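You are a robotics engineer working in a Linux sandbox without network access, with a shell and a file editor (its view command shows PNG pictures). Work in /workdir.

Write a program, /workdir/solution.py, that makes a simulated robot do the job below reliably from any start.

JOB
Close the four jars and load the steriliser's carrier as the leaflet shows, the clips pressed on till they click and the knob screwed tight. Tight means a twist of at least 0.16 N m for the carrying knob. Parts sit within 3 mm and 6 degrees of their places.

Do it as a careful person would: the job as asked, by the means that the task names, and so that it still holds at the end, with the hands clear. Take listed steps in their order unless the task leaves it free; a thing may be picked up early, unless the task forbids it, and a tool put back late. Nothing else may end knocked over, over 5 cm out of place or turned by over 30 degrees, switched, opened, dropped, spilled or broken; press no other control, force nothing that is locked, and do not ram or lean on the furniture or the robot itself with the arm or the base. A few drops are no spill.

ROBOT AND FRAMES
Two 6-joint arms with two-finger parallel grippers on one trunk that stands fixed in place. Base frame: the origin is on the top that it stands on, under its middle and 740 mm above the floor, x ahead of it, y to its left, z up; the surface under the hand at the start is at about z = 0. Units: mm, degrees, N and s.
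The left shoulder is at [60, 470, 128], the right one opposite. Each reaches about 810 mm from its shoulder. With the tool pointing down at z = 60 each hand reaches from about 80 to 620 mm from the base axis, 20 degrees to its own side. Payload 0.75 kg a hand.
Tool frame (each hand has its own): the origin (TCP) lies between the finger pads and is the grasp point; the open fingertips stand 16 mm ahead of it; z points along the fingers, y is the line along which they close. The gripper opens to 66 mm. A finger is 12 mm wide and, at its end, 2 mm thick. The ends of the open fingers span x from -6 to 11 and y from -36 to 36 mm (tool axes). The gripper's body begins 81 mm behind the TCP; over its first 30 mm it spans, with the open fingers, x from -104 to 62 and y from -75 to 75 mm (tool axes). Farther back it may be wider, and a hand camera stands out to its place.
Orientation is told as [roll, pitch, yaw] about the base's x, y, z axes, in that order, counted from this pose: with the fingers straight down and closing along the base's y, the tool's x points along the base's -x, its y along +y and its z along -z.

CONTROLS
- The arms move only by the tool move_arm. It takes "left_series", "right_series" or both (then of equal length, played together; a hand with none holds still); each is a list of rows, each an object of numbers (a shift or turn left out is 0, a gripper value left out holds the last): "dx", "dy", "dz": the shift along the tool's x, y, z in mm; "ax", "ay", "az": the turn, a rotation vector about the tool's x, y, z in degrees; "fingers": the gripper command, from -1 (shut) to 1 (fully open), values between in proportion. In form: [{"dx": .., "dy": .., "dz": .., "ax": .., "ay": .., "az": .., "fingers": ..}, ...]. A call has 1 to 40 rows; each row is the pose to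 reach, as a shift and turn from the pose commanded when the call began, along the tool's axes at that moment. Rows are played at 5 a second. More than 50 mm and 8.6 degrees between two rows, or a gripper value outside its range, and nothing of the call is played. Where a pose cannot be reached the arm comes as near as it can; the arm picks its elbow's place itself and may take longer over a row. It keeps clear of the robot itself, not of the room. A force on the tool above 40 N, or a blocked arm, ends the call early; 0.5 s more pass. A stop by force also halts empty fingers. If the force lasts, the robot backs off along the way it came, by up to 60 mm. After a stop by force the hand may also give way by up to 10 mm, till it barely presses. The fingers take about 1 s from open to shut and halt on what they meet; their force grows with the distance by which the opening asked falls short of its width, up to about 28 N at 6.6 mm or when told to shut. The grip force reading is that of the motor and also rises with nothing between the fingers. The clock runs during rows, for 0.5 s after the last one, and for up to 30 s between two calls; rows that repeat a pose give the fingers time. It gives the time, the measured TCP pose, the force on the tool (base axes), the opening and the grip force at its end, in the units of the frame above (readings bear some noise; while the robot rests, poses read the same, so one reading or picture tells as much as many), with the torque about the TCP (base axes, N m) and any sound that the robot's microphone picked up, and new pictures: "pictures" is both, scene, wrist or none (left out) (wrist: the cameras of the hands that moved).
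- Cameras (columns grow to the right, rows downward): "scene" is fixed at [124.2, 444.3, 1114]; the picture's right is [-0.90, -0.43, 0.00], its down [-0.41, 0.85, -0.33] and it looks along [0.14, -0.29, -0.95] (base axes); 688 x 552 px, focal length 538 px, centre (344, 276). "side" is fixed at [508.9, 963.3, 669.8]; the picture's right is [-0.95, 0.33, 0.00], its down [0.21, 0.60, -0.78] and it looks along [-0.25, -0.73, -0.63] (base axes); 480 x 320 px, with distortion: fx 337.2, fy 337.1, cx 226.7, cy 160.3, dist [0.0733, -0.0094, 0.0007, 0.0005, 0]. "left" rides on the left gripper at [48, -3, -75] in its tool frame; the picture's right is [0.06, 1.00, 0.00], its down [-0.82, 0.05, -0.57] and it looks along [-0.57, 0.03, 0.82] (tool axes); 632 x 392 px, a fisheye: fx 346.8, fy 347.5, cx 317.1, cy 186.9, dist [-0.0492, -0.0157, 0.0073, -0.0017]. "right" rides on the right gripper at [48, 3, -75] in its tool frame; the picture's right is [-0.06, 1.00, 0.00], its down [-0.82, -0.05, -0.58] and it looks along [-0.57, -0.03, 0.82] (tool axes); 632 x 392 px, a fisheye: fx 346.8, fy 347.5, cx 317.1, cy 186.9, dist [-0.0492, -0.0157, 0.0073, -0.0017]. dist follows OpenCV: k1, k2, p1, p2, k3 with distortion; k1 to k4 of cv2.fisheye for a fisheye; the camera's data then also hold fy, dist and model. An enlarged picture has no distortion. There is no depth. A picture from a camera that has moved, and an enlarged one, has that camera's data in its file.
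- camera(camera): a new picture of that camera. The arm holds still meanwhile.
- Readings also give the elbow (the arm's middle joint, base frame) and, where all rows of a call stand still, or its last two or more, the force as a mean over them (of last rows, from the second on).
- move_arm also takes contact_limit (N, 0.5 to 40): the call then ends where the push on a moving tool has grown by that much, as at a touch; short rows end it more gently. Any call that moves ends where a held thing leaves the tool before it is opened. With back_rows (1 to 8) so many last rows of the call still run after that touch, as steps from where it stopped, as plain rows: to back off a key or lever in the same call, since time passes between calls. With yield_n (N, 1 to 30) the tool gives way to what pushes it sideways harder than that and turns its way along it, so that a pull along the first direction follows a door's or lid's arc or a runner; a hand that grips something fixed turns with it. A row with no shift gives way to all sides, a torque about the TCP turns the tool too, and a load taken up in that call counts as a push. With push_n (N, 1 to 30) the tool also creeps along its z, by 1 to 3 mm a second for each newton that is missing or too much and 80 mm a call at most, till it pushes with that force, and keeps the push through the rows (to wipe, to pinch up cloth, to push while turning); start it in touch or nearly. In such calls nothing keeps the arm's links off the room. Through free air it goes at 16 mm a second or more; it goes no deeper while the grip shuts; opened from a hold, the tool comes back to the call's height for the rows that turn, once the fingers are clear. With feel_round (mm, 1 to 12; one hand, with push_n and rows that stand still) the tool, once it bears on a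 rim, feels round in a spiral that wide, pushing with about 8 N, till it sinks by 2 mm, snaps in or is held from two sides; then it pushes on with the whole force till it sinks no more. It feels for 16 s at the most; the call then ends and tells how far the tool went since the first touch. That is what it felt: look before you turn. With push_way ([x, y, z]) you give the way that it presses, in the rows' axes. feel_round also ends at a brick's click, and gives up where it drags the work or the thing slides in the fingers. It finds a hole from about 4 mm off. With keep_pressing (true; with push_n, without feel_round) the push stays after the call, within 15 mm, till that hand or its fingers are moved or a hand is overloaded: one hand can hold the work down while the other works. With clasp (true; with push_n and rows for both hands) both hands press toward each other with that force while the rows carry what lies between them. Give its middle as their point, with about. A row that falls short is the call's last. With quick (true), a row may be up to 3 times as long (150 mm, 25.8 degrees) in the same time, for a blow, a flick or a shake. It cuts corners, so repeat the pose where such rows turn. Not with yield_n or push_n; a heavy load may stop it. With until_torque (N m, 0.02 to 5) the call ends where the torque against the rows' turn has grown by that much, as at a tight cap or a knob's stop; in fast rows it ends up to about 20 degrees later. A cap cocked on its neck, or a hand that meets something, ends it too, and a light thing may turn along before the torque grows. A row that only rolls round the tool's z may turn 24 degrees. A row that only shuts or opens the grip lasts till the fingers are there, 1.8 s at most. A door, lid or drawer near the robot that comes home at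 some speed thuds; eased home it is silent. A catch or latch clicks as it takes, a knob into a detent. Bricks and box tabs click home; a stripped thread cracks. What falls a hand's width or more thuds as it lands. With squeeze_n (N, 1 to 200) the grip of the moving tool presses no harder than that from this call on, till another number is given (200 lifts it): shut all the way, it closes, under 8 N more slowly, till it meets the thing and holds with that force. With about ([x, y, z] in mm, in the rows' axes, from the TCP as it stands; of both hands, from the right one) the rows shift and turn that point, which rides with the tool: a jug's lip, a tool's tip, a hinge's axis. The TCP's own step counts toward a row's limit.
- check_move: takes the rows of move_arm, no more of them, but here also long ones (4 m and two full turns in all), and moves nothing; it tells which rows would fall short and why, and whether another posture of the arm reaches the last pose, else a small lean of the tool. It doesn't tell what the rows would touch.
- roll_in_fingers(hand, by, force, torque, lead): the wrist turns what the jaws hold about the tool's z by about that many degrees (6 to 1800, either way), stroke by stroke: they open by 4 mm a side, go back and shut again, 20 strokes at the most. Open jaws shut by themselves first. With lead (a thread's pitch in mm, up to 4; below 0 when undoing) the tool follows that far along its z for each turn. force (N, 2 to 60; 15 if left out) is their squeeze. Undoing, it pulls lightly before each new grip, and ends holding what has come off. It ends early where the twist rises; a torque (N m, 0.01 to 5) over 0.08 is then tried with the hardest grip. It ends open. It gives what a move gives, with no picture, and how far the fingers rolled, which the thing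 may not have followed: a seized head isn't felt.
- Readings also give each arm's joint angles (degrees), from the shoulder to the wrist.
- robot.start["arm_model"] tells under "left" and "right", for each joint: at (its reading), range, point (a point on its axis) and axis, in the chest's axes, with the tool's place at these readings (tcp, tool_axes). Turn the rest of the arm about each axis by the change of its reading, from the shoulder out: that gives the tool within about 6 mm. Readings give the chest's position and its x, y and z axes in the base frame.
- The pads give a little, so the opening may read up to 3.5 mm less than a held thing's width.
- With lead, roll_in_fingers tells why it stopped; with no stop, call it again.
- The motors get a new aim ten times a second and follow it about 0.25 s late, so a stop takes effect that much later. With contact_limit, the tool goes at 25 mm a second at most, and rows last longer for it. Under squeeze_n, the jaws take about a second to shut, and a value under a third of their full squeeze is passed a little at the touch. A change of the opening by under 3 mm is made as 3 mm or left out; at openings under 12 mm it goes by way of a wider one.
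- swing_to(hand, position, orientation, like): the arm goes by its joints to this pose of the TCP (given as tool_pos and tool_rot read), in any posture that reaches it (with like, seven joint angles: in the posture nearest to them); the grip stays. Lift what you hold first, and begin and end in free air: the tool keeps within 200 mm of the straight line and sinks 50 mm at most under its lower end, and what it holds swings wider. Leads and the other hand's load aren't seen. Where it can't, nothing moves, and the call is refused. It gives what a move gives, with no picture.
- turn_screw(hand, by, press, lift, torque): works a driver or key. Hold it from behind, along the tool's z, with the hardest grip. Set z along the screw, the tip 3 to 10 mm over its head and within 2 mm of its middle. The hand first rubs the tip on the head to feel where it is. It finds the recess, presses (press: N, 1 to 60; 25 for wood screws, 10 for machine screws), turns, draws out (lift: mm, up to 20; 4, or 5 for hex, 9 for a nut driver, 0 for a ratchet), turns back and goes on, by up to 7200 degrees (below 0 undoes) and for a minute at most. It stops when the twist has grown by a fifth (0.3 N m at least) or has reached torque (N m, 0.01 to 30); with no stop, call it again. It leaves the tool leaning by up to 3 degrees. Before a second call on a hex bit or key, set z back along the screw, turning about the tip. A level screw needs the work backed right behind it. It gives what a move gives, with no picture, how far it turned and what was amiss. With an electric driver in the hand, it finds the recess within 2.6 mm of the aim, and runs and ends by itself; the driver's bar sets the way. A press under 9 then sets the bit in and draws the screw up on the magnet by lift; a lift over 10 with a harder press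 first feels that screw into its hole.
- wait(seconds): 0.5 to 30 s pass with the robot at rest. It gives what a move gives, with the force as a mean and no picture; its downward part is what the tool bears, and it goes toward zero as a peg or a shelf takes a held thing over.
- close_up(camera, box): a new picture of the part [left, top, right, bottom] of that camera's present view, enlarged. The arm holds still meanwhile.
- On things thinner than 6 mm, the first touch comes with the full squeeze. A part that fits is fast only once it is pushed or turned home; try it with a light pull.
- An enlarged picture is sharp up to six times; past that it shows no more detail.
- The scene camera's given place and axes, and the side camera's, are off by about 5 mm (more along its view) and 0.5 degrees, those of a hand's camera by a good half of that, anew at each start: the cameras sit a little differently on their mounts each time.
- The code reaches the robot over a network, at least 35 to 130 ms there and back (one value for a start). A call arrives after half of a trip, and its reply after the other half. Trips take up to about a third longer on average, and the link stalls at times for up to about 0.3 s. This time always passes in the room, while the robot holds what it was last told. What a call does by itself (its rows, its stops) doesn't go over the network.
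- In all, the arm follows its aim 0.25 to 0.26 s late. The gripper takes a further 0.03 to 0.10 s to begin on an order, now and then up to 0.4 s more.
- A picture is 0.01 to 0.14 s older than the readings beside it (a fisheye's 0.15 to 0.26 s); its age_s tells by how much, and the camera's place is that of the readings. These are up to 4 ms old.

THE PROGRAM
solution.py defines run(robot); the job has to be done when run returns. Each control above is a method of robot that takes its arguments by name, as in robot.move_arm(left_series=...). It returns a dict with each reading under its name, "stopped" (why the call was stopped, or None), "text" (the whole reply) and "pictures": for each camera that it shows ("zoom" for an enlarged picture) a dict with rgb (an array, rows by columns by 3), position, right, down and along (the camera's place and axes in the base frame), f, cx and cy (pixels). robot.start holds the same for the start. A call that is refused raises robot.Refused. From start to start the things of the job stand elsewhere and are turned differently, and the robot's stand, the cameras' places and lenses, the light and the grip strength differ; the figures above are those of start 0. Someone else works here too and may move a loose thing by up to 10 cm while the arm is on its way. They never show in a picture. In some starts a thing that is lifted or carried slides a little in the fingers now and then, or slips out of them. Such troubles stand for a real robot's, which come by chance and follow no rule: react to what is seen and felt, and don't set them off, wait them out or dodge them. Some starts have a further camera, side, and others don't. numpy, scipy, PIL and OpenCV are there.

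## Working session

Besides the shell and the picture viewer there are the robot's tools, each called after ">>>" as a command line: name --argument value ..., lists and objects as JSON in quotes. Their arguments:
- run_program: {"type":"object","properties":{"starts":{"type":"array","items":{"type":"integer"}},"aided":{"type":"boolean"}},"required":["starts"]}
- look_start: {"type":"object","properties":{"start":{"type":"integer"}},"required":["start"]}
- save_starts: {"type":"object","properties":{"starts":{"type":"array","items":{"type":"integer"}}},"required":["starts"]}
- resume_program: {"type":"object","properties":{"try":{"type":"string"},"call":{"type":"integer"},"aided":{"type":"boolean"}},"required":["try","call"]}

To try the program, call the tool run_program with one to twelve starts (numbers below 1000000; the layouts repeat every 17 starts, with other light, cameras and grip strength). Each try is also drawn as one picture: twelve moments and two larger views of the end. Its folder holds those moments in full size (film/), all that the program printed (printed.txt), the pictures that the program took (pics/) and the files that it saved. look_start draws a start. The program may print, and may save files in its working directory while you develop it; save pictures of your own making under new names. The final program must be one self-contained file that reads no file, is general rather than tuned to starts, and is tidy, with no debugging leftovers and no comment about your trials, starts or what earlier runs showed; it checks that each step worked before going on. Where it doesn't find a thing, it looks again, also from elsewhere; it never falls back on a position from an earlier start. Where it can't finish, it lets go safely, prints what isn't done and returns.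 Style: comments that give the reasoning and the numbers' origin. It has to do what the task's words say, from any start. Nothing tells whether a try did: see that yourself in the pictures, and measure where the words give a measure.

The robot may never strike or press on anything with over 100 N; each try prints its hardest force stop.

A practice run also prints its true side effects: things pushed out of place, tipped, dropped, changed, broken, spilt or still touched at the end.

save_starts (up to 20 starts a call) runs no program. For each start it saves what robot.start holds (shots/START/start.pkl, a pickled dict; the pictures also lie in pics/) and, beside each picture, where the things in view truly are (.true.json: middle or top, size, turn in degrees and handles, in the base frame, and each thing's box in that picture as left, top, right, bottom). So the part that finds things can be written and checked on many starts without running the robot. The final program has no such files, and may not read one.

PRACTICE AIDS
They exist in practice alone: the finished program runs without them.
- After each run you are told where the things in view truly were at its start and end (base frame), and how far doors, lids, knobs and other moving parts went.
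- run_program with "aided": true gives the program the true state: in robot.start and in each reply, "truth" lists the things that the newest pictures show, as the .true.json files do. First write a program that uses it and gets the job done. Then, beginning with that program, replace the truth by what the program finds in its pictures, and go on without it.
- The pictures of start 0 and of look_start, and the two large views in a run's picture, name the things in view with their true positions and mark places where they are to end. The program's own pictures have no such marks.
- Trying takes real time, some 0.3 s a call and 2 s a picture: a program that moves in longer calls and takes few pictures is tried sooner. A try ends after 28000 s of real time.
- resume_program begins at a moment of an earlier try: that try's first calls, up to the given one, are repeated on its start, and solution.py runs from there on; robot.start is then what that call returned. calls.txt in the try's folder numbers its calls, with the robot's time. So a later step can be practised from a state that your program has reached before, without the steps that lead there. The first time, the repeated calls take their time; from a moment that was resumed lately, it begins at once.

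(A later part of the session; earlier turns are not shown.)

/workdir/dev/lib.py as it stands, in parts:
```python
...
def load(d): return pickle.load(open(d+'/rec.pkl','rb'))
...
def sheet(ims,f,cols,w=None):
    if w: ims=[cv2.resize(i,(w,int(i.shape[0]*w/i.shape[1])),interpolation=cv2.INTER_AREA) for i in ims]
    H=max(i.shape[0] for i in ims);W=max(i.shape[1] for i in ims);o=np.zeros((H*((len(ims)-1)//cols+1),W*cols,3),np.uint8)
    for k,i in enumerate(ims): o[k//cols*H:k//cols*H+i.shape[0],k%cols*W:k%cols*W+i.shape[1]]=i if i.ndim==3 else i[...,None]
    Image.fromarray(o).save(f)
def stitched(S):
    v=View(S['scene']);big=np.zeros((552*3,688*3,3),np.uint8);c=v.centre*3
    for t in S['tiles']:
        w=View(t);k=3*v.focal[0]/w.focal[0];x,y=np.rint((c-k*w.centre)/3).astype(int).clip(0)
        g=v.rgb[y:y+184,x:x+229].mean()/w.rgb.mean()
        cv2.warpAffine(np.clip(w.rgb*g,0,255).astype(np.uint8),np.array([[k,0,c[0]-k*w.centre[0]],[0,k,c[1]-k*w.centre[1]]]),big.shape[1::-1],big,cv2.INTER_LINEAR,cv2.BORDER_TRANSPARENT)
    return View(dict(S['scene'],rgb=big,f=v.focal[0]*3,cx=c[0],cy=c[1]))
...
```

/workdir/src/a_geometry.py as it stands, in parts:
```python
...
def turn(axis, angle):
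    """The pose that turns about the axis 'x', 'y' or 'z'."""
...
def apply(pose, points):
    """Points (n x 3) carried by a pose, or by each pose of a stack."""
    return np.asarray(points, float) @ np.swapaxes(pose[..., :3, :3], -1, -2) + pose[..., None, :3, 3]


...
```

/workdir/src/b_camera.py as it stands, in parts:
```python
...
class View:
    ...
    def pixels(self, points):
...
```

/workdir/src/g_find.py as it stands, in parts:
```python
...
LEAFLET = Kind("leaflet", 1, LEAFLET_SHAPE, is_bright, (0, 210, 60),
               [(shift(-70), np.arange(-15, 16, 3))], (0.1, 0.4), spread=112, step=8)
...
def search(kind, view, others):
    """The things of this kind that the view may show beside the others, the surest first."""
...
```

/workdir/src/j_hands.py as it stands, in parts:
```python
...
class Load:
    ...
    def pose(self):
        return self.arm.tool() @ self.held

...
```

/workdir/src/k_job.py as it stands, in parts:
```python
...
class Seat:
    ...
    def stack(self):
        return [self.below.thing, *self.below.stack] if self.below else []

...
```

```bash
cd /workdir; cat src/h_bench.py src/i_plan.py
```

```text
# ---------------------------------------------------------------------------------------------
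# What stands where, and where the arms truly are
# ---------------------------------------------------------------------------------------------

OPEN_HAND = hand_balls(FULL_OPENING)
FOLDED = [-35, 112, 0, 103, 0]      # shoulder to wrist, with the fingertips 260 mm above the table
FAR_WALL = block(1000, 0, 2000, 0, (150, 2000))


def levelled(pose):
    """The pose set upright on the table."""
    return shift(*pose[:2, 3]) @ turn("z", bearing(pose[:3, 0]))


def viewpoints(arm, point, distances, slants, blocks):
    """The postures from which the hand camera sees the point, just beyond the fingertips."""
    around, slant, roll, distance = grid(np.arange(0, 360, 30), slants, np.arange(0, 360, 45), distances).T
    cameras = (shift(*point) @ turn("z", around) @ turn("y", slant) @ turn("z", roll)
               @ shift(0, 0, distance) @ turn("x", 169))
    postures = arm.solve(cameras @ inverse(arm.mount))
    postures = postures[arm.allows(postures) & (np.abs(postures[:, 3]) < 70) & (postures[:, 4] > 25)]
    return postures[arm_clearance(arm, postures, OPEN_HAND, blocks) > 30]


class Calibration:
    """Finds an arm's errors from hand pictures of its own fingers and of the empty carrier."""

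    VIEWS = 9
    MODEL_ERROR = [0.25, 0.25, 0.25, 0.05, 0.05, 0.05]  # what the chain leaves unexplained

    def __init__(self, arm, carrier):
        self.arm, self.carrier = arm, carrier
        self.doubt = np.diag(arm.SPREAD)    # its columns are the ways in which the errors may be off
        self.fingers = None

    @staticmethod
    def sighting(view, fit, floor):
        """A fit as the camera sees it, and the matrix that turns a miss into standard deviations."""
        axes = np.kron(np.eye(2), view.pose[:3, :3])
        covariance = np.linalg.inv(axes.T @ fit.weight @ axes + 1e-4 * np.eye(6)) + np.diag(np.square(floor))
        return inverse(view.pose) @ fit.pose, np.linalg.cholesky(np.linalg.inv(covariance)).T

    def best_postures(self, blocks):
        """Pick, one by one, the views that tell the most about the errors."""
        arm = self.arm
        postures = viewpoints(arm, self.carrier[:3, 3] + [0, 0, 30], [260, 330], [10, 25, 40], blocks)
        seen = [inverse(arm.camera(postures, arm.errors + 0.01 * way)) @ self.carrier for way in (0, *self.doubt)]
        slopes = np.stack([gap(pose, seen[0]) / 0.01 / self.MODEL_ERROR for pose in seen[1:]], -1)
        gains, known, chosen = np.swapaxes(slopes, 1, 2) @ slopes, np.eye(24), []
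        for _ in range(self.VIEWS):
            chosen.append(np.argmax(np.linalg.slogdet(known + gains)[1]))
            known = known + gains[chosen[-1]]
            gains[chosen[-1]] = 0
        return sorted(postures[chosen], key=lambda joints: joints[5])

    def see_fingers(self, views):
        arm = self.arm
        views = [view.at(arm.mount) for view in views]
        for view in views:
            view.hidden = np.zeros_like(view.hidden)
        fit = Fit(finger_shape(FULL_OPENING), views, np.eye(4), about(arm.mount[:3, 3], np.eye(4), arm.SPREAD[arm.MOUNT]),
                  widths=(25, 18, 12, 8, 6, 4, 3, 2, 1.5, 1.5))
        if fit.score < 0.6:
            raise Trouble(f"the {arm.side} camera does not make out its fingers")
        self.fingers = self.sighting(views[0], fit, [0.1] * 6)

    def see_carrier(self, joints, view):
        """The carrier as this view shows it, searched for wherever the errors may yet put it."""
        view = view.at(self.arm.camera(joints))
        errors = self.arm.errors + np.random.default_rng(0).normal(size=(80, 24)) @ self.doubt.T
        guesses = view.pose @ inverse(self.arm.camera(joints, errors)) @ self.carrier
        loose, across = [20, 20, 20, 3, 3, 3], view.pose[:3, :3]
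        fit = locate(CARRIER_SHAPE, view, guesses, loose, 12, 3, across)
        closer = [nudge(fit.pose, [*(depth * across[:, 2]), 0, 0, 0]) for depth in (0, -3, 3, -6, 6)]
        fit = locate(CARRIER_SHAPE, view, closer, loose, 4, 1, across, keep=2)
        log('cal',self.arm.side,round(fit.score,2),round(fit.seen,2))  # DEV
        return [(joints, *self.sighting(view, fit, self.MODEL_ERROR))] if fit.score > 0.74 else []

    def solve(self, sightings):
        """Fit the errors to the sightings, and tell how many of these agree with the result."""
        arm = self.arm
        joints, seen, scales = map(np.array, zip(*sightings))

        def misses(amounts):
            errors = arm.USUAL + arm.SPREAD * amounts
            carrier = scales @ gap(inverse(arm.camera(joints, errors)) @ self.carrier, seen)[..., None]
            fingers = self.fingers[1] @ gap(inverse(nudge(arm.mount, errors[arm.MOUNT])), self.fingers[0])
            return np.concatenate([carrier.ravel(), fingers, amounts])

        result = optimize.least_squares(misses, (arm.errors - arm.USUAL) / arm.SPREAD, loss="soft_l1", f_scale=2)
        arm.errors = arm.USUAL + arm.SPREAD * result.x
        self.doubt = arm.SPREAD[:, None] * np.linalg.cholesky(np.linalg.inv(result.jac.T @ result.jac))
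        log('cal miss',length(result.fun[:-30].reshape(-1, 6)))  # DEV
        return np.sum(length(result.fun[:-30].reshape(-1, 6)) < 8)

    def run(self, blocks):
        arm, shots, sightings = self.arm, [], []
        outline = apply(self.carrier, np.vstack([grid([-88, 88], [-88, 88], [0]), [0, 0, STUD_TOP]]))
        for posture in self.best_postures(blocks):
            arm.go(route(arm, posture, OPEN_HAND, blocks))
            shots.append((arm.joints, arm.picture(outline, 35)))
        self.see_fingers([arm.lens] + [view for _, view in shots[::2]])
        for shot in shots:
            sightings += self.see_carrier(*shot)
            if sightings:
                self.solve(sightings)
        # The first views were searched with little to go by, so all are looked at once more.
        sightings = [sighting for shot in shots for sighting in self.see_carrier(*shot)]
        if len(sightings) < 7 or self.solve(sightings) < 7:
            raise Trouble(f"the {arm.side} camera's views of the carrier do not agree")


class Bench:
    """The arms, the scene camera and all that is known about the things on the table."""

    def __init__(self, robot):
        self.robot = robot
        self.arms = [Arm(robot, "left"), Arm(robot, "right")]
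        self.scene = View(robot.start["pictures"]["scene"])
        self.things = []
        self.parked = set()

    def all(self, *kinds):
        return [thing for thing in self.things if thing.kind in kinds]

    def blocks(self, *leave_out):
        # Until everything has been found, anything as tall as the thermometer may stand anywhere.
        unknown = [] if self.all(THERMOMETER) and self.all(LEAFLET) else [block(400, 0, 195, 0, (300, 700))]
        return [*ROBOT_BLOCKS, FAR_WALL, *unknown,
                *(part for thing in self.things if thing not in leave_out for part in thing.blocks())]

    # ----- clearing the view

    def park(self, arm, waist=90):
        """Fold the arm over its foot and swing it aside, out of the other's way and the camera's."""
        waist = np.copysign(waist, SHOULDERS[arm.side][1, 3])
        if arm not in self.parked:
            arm.go(route(arm, np.array([arm.joints[0], *FOLDED]), OPEN_HAND, self.blocks()))
        if abs(arm.joints[0] - waist) > 5:
            arm.go([[arm.joints[0], *FOLDED], [waist, *FOLDED]])
        self.parked.add(arm)

    def stand_back(self, arm):
        """Swing the arm behind the table, where it hides the least from the scene camera."""
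        self.park(arm, 155)
        arm.go([[arm.joints[0], -15, 100, 0, 95, 0]])

    def use(self, arm):
        """Only one arm works at a time, so that the two never meet."""
        for other in set(self.arms) - self.parked - {arm}:
            self.park(other)
        if arm in self.parked:
            arm.go([[arm.joints[0], *FOLDED], [0, *FOLDED]])
            self.parked.remove(arm)

    # ----- the scene camera

    def without_robot(self, view):
        view.hide(grid([-45, 45], [-45, 45], [0, 60]), 2)
        for arm in self.arms:
            upper, fore, tool = arm.links(arm.joints)
            for link, corners in ((SHOULDERS[arm.side], grid([-75, 75], [-75, 75], [-128, -40])),
                                  (SHOULDERS[arm.side] @ turn("z", 45), grid([-80, 80], [-80, 80], [-128])),
                                  (upper, grid([-25, 25], [-40, 40], [0, 300])),
                                  (upper, grid([-20, 90], [-50, 50], [265, 335])),
                                  (fore, grid([0, 300], [-25, 25], [-25, 25])),
                                  (tool, grid([-100, 55], [-25, 25], [-135, -80])),
                                  (tool, grid([-30, 30], [-70, 70], [-200, -60])),
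                                  (tool, grid([-15, 15], [-1, 1], [-60, 16]) * [1, arm.opening / 2 + 10, 1])):
                view.hide(apply(link, corners), 2)
        return view

    def close_up(self, points):
        box = self.scene.box_round(points, 8, self.scene.size[0] / self.scene.size[1])
        shot = self.robot.close_up(camera="scene", box=box)["pictures"]["zoom"]
        return self.without_robot(View(shot).at(self.scene.pose))

    def overview(self):
        """The scene picture three times enlarged, pieced together from nine close-ups."""
        whole = self.robot.camera(camera="scene")["pictures"]["scene"]
        (width, height), centre = self.scene.size, 3 * self.scene.centre
        canvas = np.zeros((3 * height, 3 * width, 3), np.uint8)
        for left, top in itertools.product(*(np.linspace(0, size * 2 // 3, 3, dtype=int) for size in (width, height))):
            box = [int(v) for v in (left, top, min(width, left + width // 3 + 1), top + height // 3)]
            tile = View(self.robot.close_up(camera="scene", box=box)["pictures"]["zoom"])
            # Each close-up has its own exposure, which would leave edges at the seams.
            gain = whole["rgb"][box[1]:box[3], box[0]:box[2]].mean() / tile.rgb.mean()
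            zoom = 3 * self.scene.focal[0] / tile.focal[0]
            cv2.warpAffine((tile.rgb * gain).clip(0, 255).astype(np.uint8),
                           np.column_stack([zoom * np.eye(2), centre - zoom * tile.centre]),
                           canvas.shape[1::-1], canvas, cv2.INTER_LINEAR, cv2.BORDER_TRANSPARENT)
        view = View(dict(whole, rgb=canvas, f=3 * self.scene.focal[0], fy=3 * self.scene.focal[1], cx=centre[0], cy=centre[1]))
        SAVE.setdefault('overviews',[]).append(pack(self.without_robot(view.at(self.scene.pose))))  # DEV
        return self.without_robot(view.at(self.scene.pose))

    def measure_carrier(self, rough):
        """The empty carrier's exact pose. Since it stands level, it also shows the scene camera's error."""
        view = self.close_up(rough.points)
        fit = locate(CARRIER_SHAPE, view, [nudge(rough.pose, [0, 0, z, 0, 0, yaw])
                                           for z in (0, -8, 8) for yaw in (0, -2, 2)], [8, 8, 10, 0.7, 0.7, 5], 4, 0.8)
        # Only the tube tells one quarter turn from another.
        fit = max((Fit(CARRIER_SHAPE, [view], fit.pose @ turn("z", quarter), [2, 2, 5, 0.5, 0.5, 2])
                   for quarter in (0, 90, 180, 270)), key=lambda fit: fit.score)
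        log('scene carrier',to_six(fit.pose),fit.score)  # DEV
        if fit.score < 0.7:
            raise Trouble("the carrier is not clearly seen")
        self.scene.pose = levelled(fit.pose) @ inverse(fit.pose) @ self.scene.pose
        return Thing(CARRIER, levelled(fit.pose))

    # ----- finding everything

    def missing(self):
        return [kind for kind in KINDS if len(self.all(kind)) < kind.count]

    def add_from(self, view):
        """Take up the missing things that the view shows, and tell where else they may be."""
        hints = []
        for kind in self.missing():
            found = search(kind, view, self.things)[:kind.count - len(self.all(kind))]
            log('  found',kind.name,['%s %.2f/%.2f'%(t.middle.round(),t.cue,t.score) for t in found])  # DEV
            self.things += [thing for thing in found if thing.sure]
            hints += [thing.middle for thing in found if not thing.sure]
        return hints

    def look_around(self, hints, unseen):
        """Search with the hand cameras: first at the hints, then where the scene camera saw least."""
        spots = grid([120, 330, 540], np.arange(-600, 601, 200), [0])
        blind = ndimage.uniform_filter(unseen.astype(float), 100)
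        blind = blind[np.searchsorted(PLAN_X, spots[:, 0]), np.searchsorted(PLAN_Y, spots[:, 1])]
        for spot in (*hints, *spots[np.argsort(-blind)]):
            if not self.missing():
                break
            arm = self.arms[int(spot[1] < 0)]
            postures = viewpoints(arm, spot, [330, 400], [0, 15, 30], self.blocks())
            if len(postures):
                self.use(arm)
                steepest = np.argmax(unit(arm.camera(postures)[:, :3, 3] - spot)[:, 2] - np.abs(postures[:, 5]) / 2000)
                arm.go(route(arm, postures[steepest], OPEN_HAND, self.blocks()))
                self.add_from(arm.picture())
                log('look_around',spot,[k.name for k in self.missing()])  # DEV

    def set_up(self):
        """Find the things and calibrate both arms."""
        for arm in self.arms:
            self.stand_back(arm)
        view = self.overview()
        rough = search(CARRIER, view, [])
        if not rough or not rough[0].sure:
            raise Trouble("the carrier is not seen")
        self.things = [self.measure_carrier(rough[0])]
        view = view.at(self.scene.pose)
        view.layers = {}
        hints = self.add_from(view)
        log('missing',[k.name for k in self.missing()])  # DEV
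        for arm in self.arms:
            self.use(arm)
            Calibration(arm, self.things[0].pose).run(self.blocks())
        self.look_around(hints, ~plan_view(view, 0)[1])


# ---------------------------------------------------------------------------------------------
# Ways to hold each thing, and which of them the arms can use
# ---------------------------------------------------------------------------------------------

UP = np.array([0.0, 0.0, 1.0])
TIP, TIP_HALF = np.array([3.25, 0.0, 16.0]), 5.0    # the middle and half width of the fingertips' edge


class Grip:
    """The tool's pose on a thing, the width that it meets there and the opening that it shuts to.

    Its cost is added to a plan's; some grips only serve to shift a thing, not to seat it.
    """

    def __init__(self, pose, width, cost=0.0, seats=True, shut=0.0):
        self.pose, self.width, self.cost, self.seats, self.shut = pose, width, cost, seats, shut
        self.opening = min(FULL_OPENING, width + 13)


def pinch(height, tilt, depth=0.0):
    """Fingers that close along y and reach depth beyond the point at this height on the z axis.

    They lean by tilt; above 0 the camera is on the upper side.
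    """
    return shift(0, 0, height) @ turn("y", 180 + tilt) @ shift(0, 0, depth) @ shift(*-TIP)


def pinch_above(floor, tilt):
    """A pinch for low things: the tip's lower corner is at floor, 3 mm beyond the z axis at most."""
    sin, cos = np.sin(np.radians(tilt)), np.cos(np.radians(tilt))
    along = np.clip(tilt / 10, -2, 2)
    return shift(along * cos, 0, floor + TIP_HALF * abs(sin)) @ pinch(0, tilt)


def clip_grips():
    sides = turn("z", [0, 180])     # the camera may be on either side
    # By the ends of the block. At 45 degrees this one grip takes a lying clip and stands it up.
    grips = []
    for angle in (0, 20, 45, 60):
        sin, cos = np.sin(np.radians(angle)), np.cos(np.radians(angle))
        tip = shift(0, -min(angle / 22, 5.5 - TIP_HALF * cos), 3 + TIP_HALF * sin) @ turn("z", 90)
        grips += [Grip(tip @ side @ pinch(0, tilt), 26.2, 0.2, tilt >= -20)
                  for side, tilt in zip(sides, (angle, -angle))]
    tilts = (0, 15, -15, 30, -30, 42, -45)
    # Standing, by the sides of the block.
    grips += [Grip(pinch_above(2, tilt), 14) for tilt in tilts]
    # Lying, across the bar and the block, or by a leg where nothing else is in reach.
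    lying = turn("x", -90)
    grips += [Grip(lying @ shift(0, -5.2) @ side @ pinch_above(-5, tilt), 10.4, 0, False)
              for side in sides for tilt in tilts]
    grips += [Grip(lying @ shift(x, 10) @ turn("z", 90) @ side @ pinch_above(-5, way * tilt), 3.5, 0.4, False)
              for x in (-31.5, 31.5) for side, way in zip(sides, (1, -1)) for tilt in (25, 42)]
    return grips


class Handling:
    """How a kind of thing is moved.

    turns are those about its z axis after which it is the same. It first meets its seat at the
    height mouth above it, and may be set down on the way in the poses of rests.
    """

    def __init__(self, grips, turns, mouth, rests):
        self.grips, self.turns, self.mouth, self.rests = grips, turn("z", turns), mouth, rests
        self.lift = mouth + 10      # so far it is lifted straight out of a place


ROUND, TILTS = np.arange(0, 360, 15), (0, 10, -10, 20, -20, 30, -30, 40, -40)
YAWS = turn("z", np.arange(0, 360, 30))
JAR_HANDLING = Handling(
    # It hangs plumb from its flange. A lying jar is held at its middle, where its weight has no lever.
    [Grip(pinch(74.5, tilt, 10), 57.2) for tilt in TILTS]
    + [Grip(pinch(42, tilt, 10), 51.4, 0.3, False) for tilt in (45, -45, -60, 90, -90)],
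    ROUND, RING_TOP - JAR_FOOT, [np.eye(4)])
HANDLING = {
    **{kind: JAR_HANDLING for kind in JARS},
    # Across the ring, but not on the tab, and lightly, so that it stays round.
    SEAL: Handling([Grip(turn("z", around) @ pinch_above(0, tilt), 57.2, shut=55.3)
                    for around in ROUND if abs(wrap(around, 180)) <= 60 for tilt in TILTS], [0], 4, YAWS),
    # The tips stay above the underside of the rim, which comes to lie on the seal.
    LID: Handling([Grip(pinch_above(8, tilt), 57) for tilt in TILTS], ROUND, 7, [np.eye(4)]),
    CLIP: Handling(clip_grips(), [0, 180], 23.4, [*(YAWS @ CLIP_ON_SIDE[0]), *(YAWS[:6] @ CLIP_ON_LEGS[0])]),
    KNOB: Handling([Grip(pinch(22, tilt, 6), 35.4) for tilt in TILTS], ROUND, STUD_TOP - WASHER_TOP, [np.eye(4)]),
    THERMOMETER: Handling([Grip(pinch(176, tilt, 6), 16.6, 0.3) for tilt in (0, 25, -25)]
                          + [Grip(pinch(150, tilt, 8), 14.6, 0.5 * (tilt < 0) - 0.3 * (tilt / 40) ** 2)
                             for tilt in (45, 60, 75, -45, -60, -75)], ROUND, TUBE_TOP - FLOOR, []),
}
BACK_OFF = shift(0, 0, -28)     # this far back along the fingers, the open hand is clear of any thing


def posture_cost(arm, tools):
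    """How awkward these tool poses are for the arm. The risk of one more move counts as 1."""
    joints = arm.solve(tools)
    _, _, elbow, forearm, wrist, roll = np.moveaxis(joints, -1, 0)
    room = np.minimum(elbow - JOINT_LOW[2], np.min(np.minimum(joints - JOINT_LOW, JOINT_HIGH - joints), -1))
    cost = (0.3 * ((180 - lean(tools)) / 40) ** 2 + 0.4 * np.exp(-np.abs(room) / 6)
            + 0.15 * (forearm / 90) ** 2 + 0.04 * (roll / 160) ** 2 + 0.3 * np.exp(-np.abs(wrist - JOINT_LOW[4]) / 15))
    return np.where(room > 0, cost, np.inf)


def stance_cost(arm, tools, opening, lift, blocks=None):
    """The cost of taking or leaving a thing with the tool at these poses, all of one grip."""
    cost = np.maximum(posture_cost(arm, tools), posture_cost(arm, shift(0, 0, lift) @ tools))
    able = np.isfinite(cost)
    if blocks is not None and able.any():
        # The fingertips may come right down to what the thing lies on, hence the 3 mm.
        passed = shift(0, 0, 3) @ np.array([tools[able], tools[able] @ BACK_OFF, shift(0, 0, lift) @ tools[able]])
        joints = arm.solve(passed)
        gaps = arm_clearance(arm, joints, hand_balls(opening), blocks, 20).min(0)
        crowding = 0.5 * np.exp(-arm_clearance(arm, joints[0], hand_balls(opening)[24:], blocks, 20).clip(0) / 6)
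        cost[able] += np.where((gaps > 1.5) & arm.allows(joints[1]), crowding, np.inf)
    return cost


def grip_costs(arms, handling, poses, blocks=None):
    """For each of a thing's poses, each arm and each grip, the cost at the best of its turns."""
    return np.moveaxis([[stance_cost(arm, poses[:, None] @ handling.turns @ grip.pose, grip.opening,
                                     handling.lift, blocks).min(1) + grip.cost / 2
                         for grip in handling.grips] for arm in arms], 2, 0)


def free_spots(blocks):
    """Places on the table with room for any of the things and the fingers, and how crowded they are."""
    spots = grid(np.arange(110, 540, 40), np.arange(-440, 441, 40), [0])
    room = beside(spots[:, :1], spots[:, 1:2], np.array(blocks).T).min(1)
    return spots[room > 55], 0.6 * np.exp(-(room[room > 55] - 55) / 25)


def plan(arms, thing, seat, blocks, seat_blocks):
    """The first move of the cheapest way to a seat: arm, grip, where to, and the whole way's cost.

    Where no one grip will do, the thing is set down on the table on the way, up to three times.
    Obstacles are checked only at those stops that the cheapest way comes to use.
    """
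    handling = HANDLING[thing.kind]
    poses = np.array([thing.pose, seat])
    costs = np.vstack([grip_costs(arms, handling, pose[None], near) for pose, near in zip(poses, (blocks, seat_blocks))])
    costs[1] = 1.5 * costs[1] + [0 if grip.seats else np.inf for grip in handling.grips]
    checked, crowding = np.ones(2, bool), np.zeros(2)
    if np.min(costs[0] + costs[1]) > 1 and len(handling.rests):
        spots, crowded = free_spots(blocks)
        stops = (shift(*spots.T)[:, None] @ np.array(handling.rests)).reshape(-1, 4, 4)
        poses, costs = np.vstack([poses, stops]), np.vstack([costs, grip_costs(arms, handling, stops) + 0.05])
        costs[2:] += np.tile(clear_of_table(handling), (len(spots), 1))[:, None]
        checked = np.append(checked, np.zeros(len(stops), bool))
        crowding = np.append(crowding, np.repeat(crowded, len(handling.rests)))
    while True:
        remaining = np.where(np.arange(len(poses)) == 1, 0, np.inf)
        for _ in range(4):
            onward = costs + (remaining + crowding)[:, None, None]
            totals = 1 + costs + onward.min(0)
            remaining = np.minimum(remaining, totals.min((1, 2)))
        if not np.isfinite(remaining[0]):
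            raise Trouble(f"no arm can bring the {thing.kind.name} to its place")
        way, moves = [0], []
        while way[-1] != 1:
            moves.append(np.unravel_index(totals[way[-1]].argmin(), totals.shape[1:]))
            way.append(onward[:, moves[-1][0], moves[-1][1]].argmin())
        if checked[way].all():
            log('plan',[(arms[a].side,int(g),round(180-float(lean(poses[n]@handling.grips[g].pose))),poses[n][:2,3].round().tolist()) for (a,g),n in zip(moves,way[1:])],round(remaining[0],2),checked.sum())  # DEV
            return arms[moves[0][0]], handling.grips[moves[0][1]], None if way[1] == 1 else poses[way[1]], remaining[0]
        costs[way[1:-1]] = grip_costs(arms, handling, poses[way[1:-1]], blocks)
        checked[way] = True


def clear_of_table(handling):
    """For each rest and grip, 0 if the hand stays above the table and else an endless cost."""
    tools = shift(0, 0, 3) @ np.array(handling.rests)[:, None] @ handling.turns
    return np.transpose([np.where(clearance(carried(tools @ grip.pose, hand_balls(grip.opening)), []).max(1) > 1.5,
                                  0, np.inf) for grip in handling.grips])
```

```bash
cd /workdir; cat src/j_hands.py src/k_job.py dev/rec.py dev/lib.py dev/e8.py dev/e11.py dev/e12.py
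```

```text
# ---------------------------------------------------------------------------------------------
# Taking things and putting them down
# ---------------------------------------------------------------------------------------------

def vantage(arm, tool, points, balls, blocks, mask):
    """The posture in free air, close to this tool pose, from which the camera best sees the points.

    mask is the camera's view with the fingers, and what they hold, marked as hidden.
    """
    aside, back, up = grid([0, 20, 45, 80], [0, 30, 55], [0, 15, 35, 60, 90, 120]).T
    tools = shift(0, 0, up) @ tool @ shift(aside, 0, -back)
    postures, way = arm.solve(tools), length(tools[:, :3, 3] - tool[:3, 3])
    able = arm.allows(postures) & (arm_clearance(arm, postures, balls, blocks) > 14)
    if not able.any():
        raise Trouble(f"the {arm.side} hand has no room to look")
    local = apply(inverse(arm.camera(postures)), points)
    seen = mask.shows(mask.at(np.eye(4)).pixels(local), 12).mean(1)
    return postures[np.argmax(np.where(able, seen - way / 400, -np.inf))]


class Load:
    """A thing in a hand. held is its pose in the tool frame, width the opening that it left."""

    def __init__(self, arm, thing, grip, held):
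        self.arm, self.thing, self.grip, self.held, self.width = arm, thing, grip, held, arm.opening
        self.handling = HANDLING[thing.kind]

    @property
    def pose(self):
        return self.arm.tool() @ self.held

    def balls(self):
        points = apply(self.held, self.thing.kind.points[::4])
        return np.vstack([hand_balls(self.width), np.column_stack([points, np.full(len(points), 2)])])

    def masked(self, view):
        """The view without the held thing; a seal hides only what lies behind its ring."""
        if self.thing.kind is SEAL:
            for part in turn("z", np.arange(0, 360, 20)):
                view.hide(apply(self.pose @ part, grid([21.5, 29.5], [-5, 5], [0, 4])), 2)
            view.hide(apply(self.pose, grid([26, 40], [-6, 6], [0, 4])), 2)
        else:
            view.hide(apply(self.pose, self.thing.kind.points), 4)
        return view

    def look(self, spread, doubt):
        """Fit the thing in a picture of the hand. It may slide along the pads and swing on them."""
        arm, self.thing.pose = self.arm, self.pose
        view = arm.picture(self.thing.points, 40)
        shape = self.thing.shape_from(view.eye)
        if self.thing.kind is SEAL:
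            shape = shape.deformed(inverse(self.held) @ np.diag([1, self.width / self.grip.width, 1, 1]) @ self.held)
        view = view.at(inverse(arm.tool()) @ view.pose)
        pivot = TIP - [0, 0, 6]
        guesses = shift(*pivot) @ turn("y", doubt[4] * np.array([0, -1, 1, -2, 2])) @ shift(*-pivot) @ self.held
        fit = locate(shape, view, guesses, about(pivot, self.held, doubt), spread, 1, np.eye(3)[:, [0, 2, 1]],
                     centred=True)
        fit.change /= view.scale(self.held)
        log('in hand',self.thing.kind.name,gap(fit.pose,self.held),'score %.2f seen %.2f change %.2f'%(fit.score,fit.seen,fit.change));show(view,shape,fit.pose)  # DEV
        return fit

    def check(self):
        """See whether the thing has slipped. What the picture hardly shows is not taken up."""
        fit = self.look(8, [3, 1, 3, 1.5, 4, 2])
        if fit.score < 0.4 or abs(self.arm.opening - self.width) > 4:
            raise Trouble(f"the {self.thing.kind.name} is no longer held as it was")
        if fit.change > 0.35:
            self.held = fit.pose


class Hands(Bench):
    """Moves one thing at a time, and measures it with the hand camera at every step."""

    def __init__(self, robot):
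        super().__init__(robot)
        self.load = None

    def pillars(self, thing):
        """What may stand between a camera and the thing that it looks at."""
        return [(*jar.pose[:2, 3], 27, jar.points[:, 2].max()) for jar in self.all(*JARS)
                if lean(jar.pose) < 10 and length((jar.pose - thing.pose)[:2, 3]) > 20]

    def measure(self, arm, thing, spread, tilt=0.7):
        """The thing's pose within spread mm of where it is thought to be, or None if it is not there."""
        view = arm.picture(thing.points, 30 + 2 * spread)
        view = self.load.masked(view) if self.load else view
        shape, pillars = thing.shape_from(view.eye), self.pillars(thing)
        yaws = [0] if lean(thing.pose) < 10 and thing.kind not in (SEAL, CLIP, CARRIER) else [0, -spread / 2, spread / 2]
        guesses = [nudge(thing.pose, [0, 0, z, 0, 0, yaw]) for z in (0, -2, 2) for yaw in yaws]
        pivot = apply(thing.pose, [shape.edges[:, POINT].mean(0)])[0]
        fit = locate(shape, view, guesses, about(pivot, thing.pose, [3, 3, 2, tilt, tilt, 4]),
                     spread, max(0.7, spread / 10), pillars=pillars)
        log('measure',thing.kind.name,'moved',gap(fit.pose,thing.pose),'score %.2f seen %.2f'%(fit.score,fit.seen));show(view,shape,fit.pose,pillars)  # DEV
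        return fit.pose if fit.score > thing.kind.enough[1] and fit.seen > 0.2 else None

    def go_to(self, arm, posture):
        if self.load:
            arm.go(route(arm, posture, self.load.balls(), self.blocks(self.load.thing)))
        else:
            arm.go(route(arm, posture, hand_balls(arm.opening), self.blocks()))

    def look_at(self, arm, thing, tool, spread, tilt=0.7):
        """Measure a thing from close to this tool pose."""
        mask = arm.without_fingers(arm.lens, arm.opening)
        if self.load:
            posture = vantage(arm, tool, thing.points, self.load.balls(), self.blocks(self.load.thing),
                              self.load.masked(mask))
        else:
            posture = vantage(arm, tool, thing.points, hand_balls(arm.opening), self.blocks(), mask)
        self.go_to(arm, posture)
        return self.measure(arm, thing, spread, tilt)

    @staticmethod
    def best_tool(arm, thing, pose, grip, blocks):
        """Of the turns after which the thing is the same, the tool pose that suits the arm best."""
        handling = HANDLING[thing.kind]
        tools = pose @ handling.turns @ grip.pose
        costs = stance_cost(arm, tools, grip.opening, handling.lift, blocks)
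        if not np.isfinite(costs.min()):
            raise Trouble(f"the {arm.side} hand has no room at the {thing.kind.name}")
        return tools[costs.argmin()]

    def take(self, arm, thing, grip, blocks):
        """Grip the thing and lift it out of its place."""
        self.use(arm)
        arm.set_fingers(grip.opening)
        tool = self.best_tool(arm, thing, thing.pose, grip, blocks)
        thing.pose = tool @ inverse(grip.pose)
        pose = self.look_at(arm, thing, tool, 14)
        if pose is None:
            raise Lost(thing)
        thing.pose = pose
        tool = pose @ grip.pose
        self.go_to(arm, arm.solve(tool @ BACK_OFF))
        arm.settle(tool, TIP, -tool[:3, 2], (1.2, 1.2, 1.3))
        held = inverse(arm.tool()) @ thing.pose
        arm.set_fingers(grip.shut)
        log('gripped',arm.opening,arm.reply[arm.side+'_finger_force'],'off',to_six(held@grip.pose))  # DEV
        load = self.load = Load(arm, thing, grip, held)
        # The closing fingers centre the thing, and square it to their pads.
        fit = load.look(2, [1, 2, 1, 0.7, 0.7, 3])
        if abs(arm.opening - grip.width) > 6 or fit.score < 0.4:
            raise Trouble(f"the {thing.kind.name} was missed")
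        load.held = fit.pose
        arm.go(arm.line(shift(0, 0, load.handling.lift) @ arm.tool()), pace=10)

    def carry(self, place, blocks, host=None):
        """Bring the load to just above its place. Tells the tool's pose for it at the place.

        Where the load is to sit on a host, that is measured from the same posture, so that what
        errors the arm has left cancel out.
        """
        load, arm = self.load, self.load.arm
        lift = shift(0, 0, load.handling.lift)
        place = self.best_tool(arm, load.thing, place, load.grip, blocks) @ inverse(load.grip.pose)
        if host is None:
            self.go_to(arm, arm.solve(lift @ place @ inverse(load.held)))
        else:
            pose = self.look_at(arm, host, lift @ place @ inverse(load.held), 4)
            if pose is None:
                raise Lost(host)
            place = shift(*apply(pose @ inverse(host.pose), [place[:3, 3]])[0] - place[:3, 3]) @ place
        load.check()
        tool = place @ inverse(load.held)
        self.go_to(arm, arm.solve(lift @ tool))
        return tool

    def lower(self, tool, mouth, to=-1.5):
        """Lower the load through the mouth of its place; tells how far above the place it stopped."""
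        arm, foot = self.load.arm, self.load.held[:3, 3]
        arm.settle(shift(0, 0, mouth + 3) @ tool, foot, UP, (0.6, 0.6, 2.0))
        for height in np.linspace(mouth + 3, to, int((mouth + 3 - to) / 10) + 2)[1:]:
            stopped = arm.advance(shift(0, 0, height) @ tool)
            log('  down',round(height,1),arm.miss(tool, foot),arm.reply[arm.side+'_wrist_force'],arm.reply['stopped'],[l for l in arm.reply['text'].splitlines() if 'sound' in l.lower()])  # DEV
            if stopped or arm.miss(tool, foot)[2] > height + 7:
                break
        return arm.miss(tool, foot)[2]

    def let_go(self):
        load, arm, self.load = self.load, self.load.arm, None
        load.thing.pose = load.pose
        arm.set_fingers(load.grip.opening)
        arm.go(arm.line(arm.tool() @ BACK_OFF), pace=10)


# ---------------------------------------------------------------------------------------------
# The job
# ---------------------------------------------------------------------------------------------

class Seat:
    """A place for one thing, given in the carrier's frame. In a stack it is centred on the seat below."""

    def __init__(self, kind, local, below=None):
        self.kind, self.local, self.below, self.thing = kind, local, below, None

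    @property
    def stack(self):
        return [self.below.thing, *self.below.stack] if self.below else []

    def pose(self, carrier):
        pose = carrier.pose @ self.local
        if self.below:
            pose[:2, 3] = self.below.thing.pose[:2, 3]
        return pose


def leaflet_steps():
    """The leaflet's steps in their order, each a list of seats that may be filled in any order.

    Its view from above, with the tube at the top, gives each jar's ring and each seal's tab, and
    has all clips lie crosswise.
    """
    stacks = []
    for jar, ring, tab in zip(JARS, (135, 45, 225, 315), (135, 45, 45, 135)):
        foot, stack = turn("z", ring) @ shift(RING_RADIUS, 0, JAR_FOOT) @ turn("z", -ring), [None]
        for kind, height, yaw in ((jar, 0, 0), (SEAL, 77, tab), (LID, 74.1, 0), (CLIP, 91.1, 0)):
            stack.append(Seat(kind, foot @ shift(0, 0, height) @ turn("z", yaw), stack[-1]))
        stacks.append(stack[1:])
    return [*map(list, zip(*stacks)), [Seat(KNOB, shift(0, 0, WASHER_TOP))], [Seat(THERMOMETER, shift(0, TUBE_Y, FLOOR))]]


class Job(Hands):
    def __init__(self, robot):
        super().__init__(robot)
        self.steps = leaflet_steps()

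    @property
    def carrier(self):
        return self.all(CARRIER)[0]

    def loose(self, kind):
        seated = [seat.thing for step in self.steps for seat in step]
        return [thing for thing in self.all(kind) if thing not in seated]

    def choose(self, seats):
        """The next thing and its seat: as few things as possible should have to change hands."""
        things = list(dict.fromkeys(thing for seat in seats for thing in self.loose(seat.kind)))
        handling = HANDLING[seats[0].kind]
        at_things = grip_costs(self.arms, handling, np.array([thing.pose for thing in things]))
        at_seats = grip_costs(self.arms, handling, np.array([seat.pose(self.carrier) for seat in seats]))
        costs = np.minimum(at_things[:, None] + 1.5 * at_seats, 4).min(3)
        costs += np.array([[1e3 * (thing.kind is not seat.kind) for seat in seats] for thing in things])[..., None]
        pairs = zip(*optimize.linear_sum_assignment(costs.min(2)))
        i, j = min(pairs, key=lambda pair: np.min(costs[pair] + [arm in self.parked for arm in self.arms]))
        return things[i], seats[j]

    def bring(self, thing, seat):
        """Take the thing to just above its seat, by way of the table where it needs another grip."""
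        for _ in range(6):
            here, there = self.blocks(thing), self.blocks(thing, *seat.stack)
            arm, grip, stop, _ = plan(self.arms, thing, seat.pose(self.carrier), here, there)
            self.take(arm, thing, grip, here)
            if stop is None:
                hosts = [host for host in seat.stack if host.kind is not LID] + [self.carrier]
                return self.carry(seat.pose(self.carrier), there, hosts[0])
            self.lower(self.carry(stop, here), 0)
            self.let_go()
        raise Trouble(f"the {thing.kind.name} does not get to its place")

    def fill(self, thing, seat):
        tool = self.bring(thing, seat)
        arm = self.load.arm
        self.cur=(tool,seat);snap(self)  # DEV
        self.lower(tool, self.load.handling.mouth)
        self.let_go()
        pose = self.look_at(arm, thing, tool, 4, 2)
        if pose is not None:
            thing.pose = pose
        seat.thing = thing
        log('PLACED',thing.kind.name,'off',to_six(inverse(seat.pose(self.carrier))@thing.pose));truth(thing.kind.name,thing.middle);snap(self)  # DEV




# ---- development harness (not part of the solution)
import pickle as _pk, time as _tm, traceback as _tb
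np.set_printoptions(suppress=True,precision=2,linewidth=220)
def _strip(r):
    if not isinstance(r,dict): return r
    r=dict(r)
    if r.get('pictures'): r['pictures']={k:{a:b for a,b in v.items() if a!='rgb'} for k,v in r['pictures'].items()}
    return r
class _Rec:
    def __init__(s,robot):
        s._r=robot;s.start=robot.start;s.Refused=robot.Refused;s.calls=[];s.truth=robot.start.get('truth')
    def __getattr__(s,name):
        f=getattr(s._r,name)
        def g(**k):
            try: r=f(**k)
            except s.Refused as e:
                s.calls.append((name,k,('refused',str(e))));log('REFUSED',name,str(e)[:300]);raise
            s.calls.append((name,k,_strip(r)))
            if r.get('truth'): s.truth=r['truth']
            return r
        return g
_out=None;_rec=None;_t0=_tm.time();SAVE={}
def log(*a):
    global _out
    if _out is None: _out=open('out.txt','w')
    print(f'[{len(_rec.calls)+_base if _rec else 0}]',*a,file=_out,flush=True)
def show(view,shape,pose,pillars=(),tag=''):
    im=view.rgb.copy();e,c,fr=shape.outline(view,pose,pillars)
    for u,f in zip(view.pixels(apply(pose,e[:,:3])),fr):
        if np.all(np.abs(u)<5000): cv2.circle(im,(int(u[0]*8),int(u[1]*8)),10 if f else 6,(255,0,255) if f else (0,255,255),-1,cv2.LINE_AA,3)
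    cv2.putText(im,f'{len(_rec.calls)+_base} {tag}',(5,30),0,1,(255,255,0),2)
    global _n;_n+=1
    cv2.imwrite(f'v{len(_rec.calls)+_base:04d}_{_n:03d}.jpg',im[...,::-1])
    SAVE.setdefault('views',[]).append((len(_rec.calls)+_base,pack(view),pose,pillars))
def pack(view): return dict(view.__dict__,layers={},rgb=cv2.imencode('.png',view.rgb)[1],hidden=np.packbits(view.hidden))
_n=0;_base=0
def snap(job):
    K={id(k):k.name for k in KINDS};T={id(t):i for i,t in enumerate(job.things)}
    class P(_pk.Pickler):
        def persistent_id(s,o):
            if isinstance(o,Kind): return ('kind',o.name)
            if isinstance(o,_Rec): return ('robot',)
            if isinstance(o,Handling): return ('handling',next(k.name for k in HANDLING if HANDLING[k] is o))
            if isinstance(o,type) and o.__name__ in globals() and globals()[o.__name__] is o: return ('class',o.__name__)
        def reducer_override(s,o):
            if type(o).__name__ in('Arm','View','Thing','Lead','Job','Hands','Seat','Grip','Load'): return (object.__new__,(type(o),),{k:v for k,v in o.__dict__.items() if k!='layers'})
            return NotImplemented
    with open(f's{len(_rec.calls)+_base:04d}.snap','wb') as f: P(f).dump(job)
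def restore(run,call):
    global _base;_base=call
    class U(_pk.Unpickler):
        def persistent_load(s,p): return _rec if p[0]=='robot' else globals()[p[1]] if p[0]=='class' else (lambda k:HANDLING[k] if p[0]=='handling' else k)(next(k for k in KINDS if k.name==p[1]))
    job=U(open(f'/workdir/runs/{run}/s{call:04d}.snap','rb')).load()
    for v in [job.scene]+[a.lens for a in job.arms]: v.layers={}
    return job
def truth(name,near):
    ts=[t for t in (_rec.truth or []) if name.split()[-1] in t['name']]
    if ts: t=min(ts,key=lambda t:length(np.array(t['centre'])-near));log('   truth',t['name'],t['centre'],t['yaw'],t['tilt'],t['foot_top_z'])
_run=run
def run(robot):
    global _rec
    _rec=_Rec(robot)
    try: _run(_rec)
    except Exception:
        log(_tb.format_exc());print(_tb.format_exc()[-400:])
    finally:
        log('real time',round(_tm.time()-_t0),'cpu',round(_tm.process_time()))
        _pk.dump((_strip(robot.start),_rec.calls,SAVE),open('rec.pkl','wb'))
import pickle,glob,sys,time,os
from PIL import Image
exec(''.join(open(f).read() for f in sorted(glob.glob('/workdir/src/[a-z]_*.py'))))
np.set_printoptions(suppress=True,precision=2,linewidth=220)
def load(d): return pickle.load(open(d+'/rec.pkl','rb'))
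def rpy(p,r):
    T=shift(*p);T[:3,:3]=Rotation.from_euler('xyz',r,degrees=True).as_matrix();return T@FINGERS_DOWN
def dots(view,P,im=None,sc=1,col=(255,0,0),r=1):
    if im is None: im=cv2.resize(view.rgb,None,fx=sc,fy=sc,interpolation=cv2.INTER_CUBIC)
    sc=im.shape[1]/view.rgb.shape[1]
    for u in view.pixels(P):
        if np.all(np.abs(u)<5000): cv2.circle(im,(int((u[0]+.5)*sc*8-4),int((u[1]+.5)*sc*8-4)),int(8*r),col,-1,cv2.LINE_AA,3)
    return im
def sheet(ims,f,cols,w=None):
    if w: ims=[cv2.resize(i,(w,int(i.shape[0]*w/i.shape[1])),interpolation=cv2.INTER_AREA) for i in ims]
    H=max(i.shape[0] for i in ims);W=max(i.shape[1] for i in ims);o=np.zeros((H*((len(ims)-1)//cols+1),W*cols,3),np.uint8)
    for k,i in enumerate(ims): o[k//cols*H:k//cols*H+i.shape[0],k%cols*W:k%cols*W+i.shape[1]]=i if i.ndim==3 else i[...,None]
    Image.fromarray(o).save(f)
def stitched(S):
    v=View(S['scene']);big=np.zeros((552*3,688*3,3),np.uint8);c=v.centre*3
    for t in S['tiles']:
        w=View(t);k=3*v.focal[0]/w.focal[0];x,y=np.rint((c-k*w.centre)/3).astype(int).clip(0)
        g=v.rgb[y:y+184,x:x+229].mean()/w.rgb.mean()
        cv2.warpAffine(np.clip(w.rgb*g,0,255).astype(np.uint8),np.array([[k,0,c[0]-k*w.centre[0]],[0,k,c[1]-k*w.centre[1]]]),big.shape[1::-1],big,cv2.INTER_LINEAR,cv2.BORDER_TRANSPARENT)
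    return View(dict(S['scene'],rgb=big,f=v.focal[0]*3,cx=c[0],cy=c[1]))
def log(*a): print(*a)
SAVE={}
def views(run):
    out=[]
    for call,d,pose,pil in load('/workdir/runs/'+run)[2]['views']:
        v=object.__new__(View);v.__dict__.update(d);v.rgb=cv2.imdecode(d['rgb'],1);v.layers={}
        v.hidden=np.unpackbits(d['hidden'])[:v.rgb.shape[0]*v.rgb.shape[1]].reshape(v.rgb.shape[:2])>0
        out.append((call,v,pose,pil))
    return out
import json
def pic(f):
    d=json.load(open(f+'.json'));d['rgb']=np.array(Image.open(f+'.png').convert('RGB'));return d
def loadsnap(f):
    class U(pickle.Unpickler):
        def persistent_load(s,p): return None if p[0]=='robot' else globals()[p[1]] if p[0]=='class' else (lambda k:HANDLING[k] if p[0]=='handling' else k)(next(k for k in KINDS if k.name==p[1]))
    job=U(open(f,'rb')).load()
    for v in [job.scene]+[a.lens for a in job.arms]: v.layers={}
    return job
def show(*a,**k): pass
def run(robot):
    b=Job(robot);b.set_up();snap(b)
    for t in b.things: log(t.kind.name,to_six(t.pose))
    for step in b.steps[:3]:
        while any(s.thing is None for s in step): b.fill(*b.choose([s for s in step if s.thing is None]))
def run(robot):
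    b=restore('016_start19',184)
    for a in b.arms: a.goal=None
    for off in (0,1.2,2.0,3.0):
        thing,seat=b.choose([s for s in b.steps[1] if s.thing is None])
        tool=b.bring(thing,seat);arm=b.load.arm;log('OFF',off)
        tool=shift(off*.7,off*.7)@tool
        b.lower(tool,4);b.load.check();b.let_go()
        pose=b.look_at(arm,thing,tool,4,2);thing.pose=pose;seat.thing=thing
        log('PLACED',thing.kind.name,'off',gap(thing.pose,seat.pose(b.carrier)));truth(thing.kind.name,thing.middle);snap(b)
def run(robot):
    b=restore('016_start19',184)
    for a in b.arms: a.goal=None
    arm=b.arms[1];b.use(arm)
    seals=sorted(b.all(SEAL),key=lambda t:-t.pose[1,3])
    def test(thing,gp,opening,shuts,tag):
        for shut in shuts:
            arm.set_fingers(opening)
            tool=thing.pose@gp;p=b.look_at(arm,thing,tool,8);thing.pose=p;tool=p@gp
            b.go_to(arm,arm.solve(tool@BACK_OFF));arm.settle(tool,TIP,UP,(1,1,1))
            arm.set_fingers(shut);log(tag,shut,arm.opening,arm.reply['right_finger_force'],arm.miss(tool,TIP))
            held=inverse(arm.tool())@thing.pose
            arm.go(arm.line(shift(0,0,15)@tool),pace=10)
            arm.go(arm.line(shift(30,0,25)@tool),pace=30);arm.go(arm.line(shift(0,0,15)@tool),pace=30)
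            show(arm.picture(apply(arm.tool()@held,SEAL.points),40),SEAL.shape,arm.tool()@held,tag=f'{tag} {shut}');log('  after',arm.opening);truth('seal',thing.middle)
            arm.settle(shift(0,0,1)@tool,TIP,UP,(1,1,1),2);arm.set_fingers(opening);arm.go(arm.line(shift(0,0,30)@tool),pace=10)
    test(seals[0],turn('z',0)@pinch_above(1,0),66,(54.5,53,51),'od')
    test(seals[1],turn('z',0)@shift(0,25.8)@pinch_above(1,0),18,(0,),'wall')
    test(seals[2],shift(35,0)@pinch_above(-2,0),24,(0,),'tab')
    test(seals[3],shift(35,0)@turn('z',180)@pinch_above(-2,-25),24,(0,),'tab25')
```

```bash
cd /workdir; ls runs | tail -30; ls dev; ls start0/pics; ls runs/005_start4 | head -40
```

```text
005_start4
006_start3
006_start7
007_start0
013_start18
013_start19
013_start20
013_start22
013_start23
013_start24
013_start25
013_start29
013_start32
013_start33
014_start17
014_start18
014_start21
014_start22
014_start26
014_start27
014_start30
014_start31
015_start0
015_start19
016_start0
016_start19
017_start19
018_start19
019_start19
020_start19
d1.py
d2.py
d3.py
d4.py
dims.py
e1.py
e10.py
e11.py
e12.py
e2.py
e3.py
e4.py
e5.py
e6.py
e7.py
e8.py
e9.py
lib.py
m1.py
p1.py
q1.py
q2.py
q3.py
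q4.py
q5.py
q6.py
rec.py
shp.py
t1.py
t10.py
t2.py
t3.py
t4.py
t5.py
t6.py
t7.py
t8.py
t9.py
v1.py
v2.py
v3.py
v4.py
v5.py
v6.py
v7.py
v8.py
v9.py
xbase.py
xedge.py
000_left.json
000_left.png
000_right.json
000_right.png
000_scene.json
000_scene.png
000_side.json
000_side.png
calls.txt
data.pkl
film
film.png
out.txt
pics
printed.txt
solution.py
z_carr.png
z_carrier.png
z_clip.png
z_g0.png
z_g1.png
z_g2.png
z_g3.png
z_jar.png
z_jar2.png
z_knob.png
z_lid.png
z_post.png
z_seal.png
z_therm.png
```

View /workdir/start0/pics/000_scene.png

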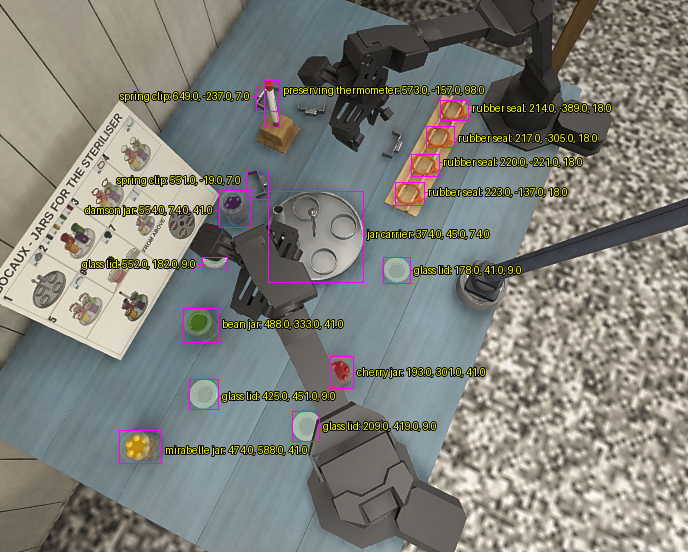

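```bash
cd /workdir; cat > dev/l1.py <<'EOF'
exec(open('/workdir/dev/lib.py').read())
ims=[]
for d in sorted(glob.glob('/workdir/runs/01[34]_*')):
    try: S=load(d)[2]; v=stitched(S)
    except Exception as e: continue
    f=search(LEAFLET,v,[])
    if not f: continue
    P=f[0].pose@turn('y',30)
    yy,zz=np.meshgrid(np.linspace(210,-210,560),np.linspace(300,0,400))
    px=v.pixels(apply(P,np.stack([0*yy,yy,zz],-1).reshape(-1,3))).reshape(400,560,2).astype(np.float32)
    ims.append(cv2.remap(v.rgb,px,None,cv2.INTER_CUBIC));print(d,f[0].sure)
    if len(ims)==9: break
sheet(ims,'/tmp/l.png',3)
EOF
python3 dev/l1.py
```

```text
/workdir/runs/013_start18 True
/workdir/runs/013_start19 True
/workdir/runs/013_start20 True
/workdir/runs/013_start22 True
/workdir/runs/013_start23 True
/workdir/runs/013_start24 True
/workdir/runs/013_start25 True
/workdir/runs/013_start29 True
/workdir/runs/013_start32 True
```

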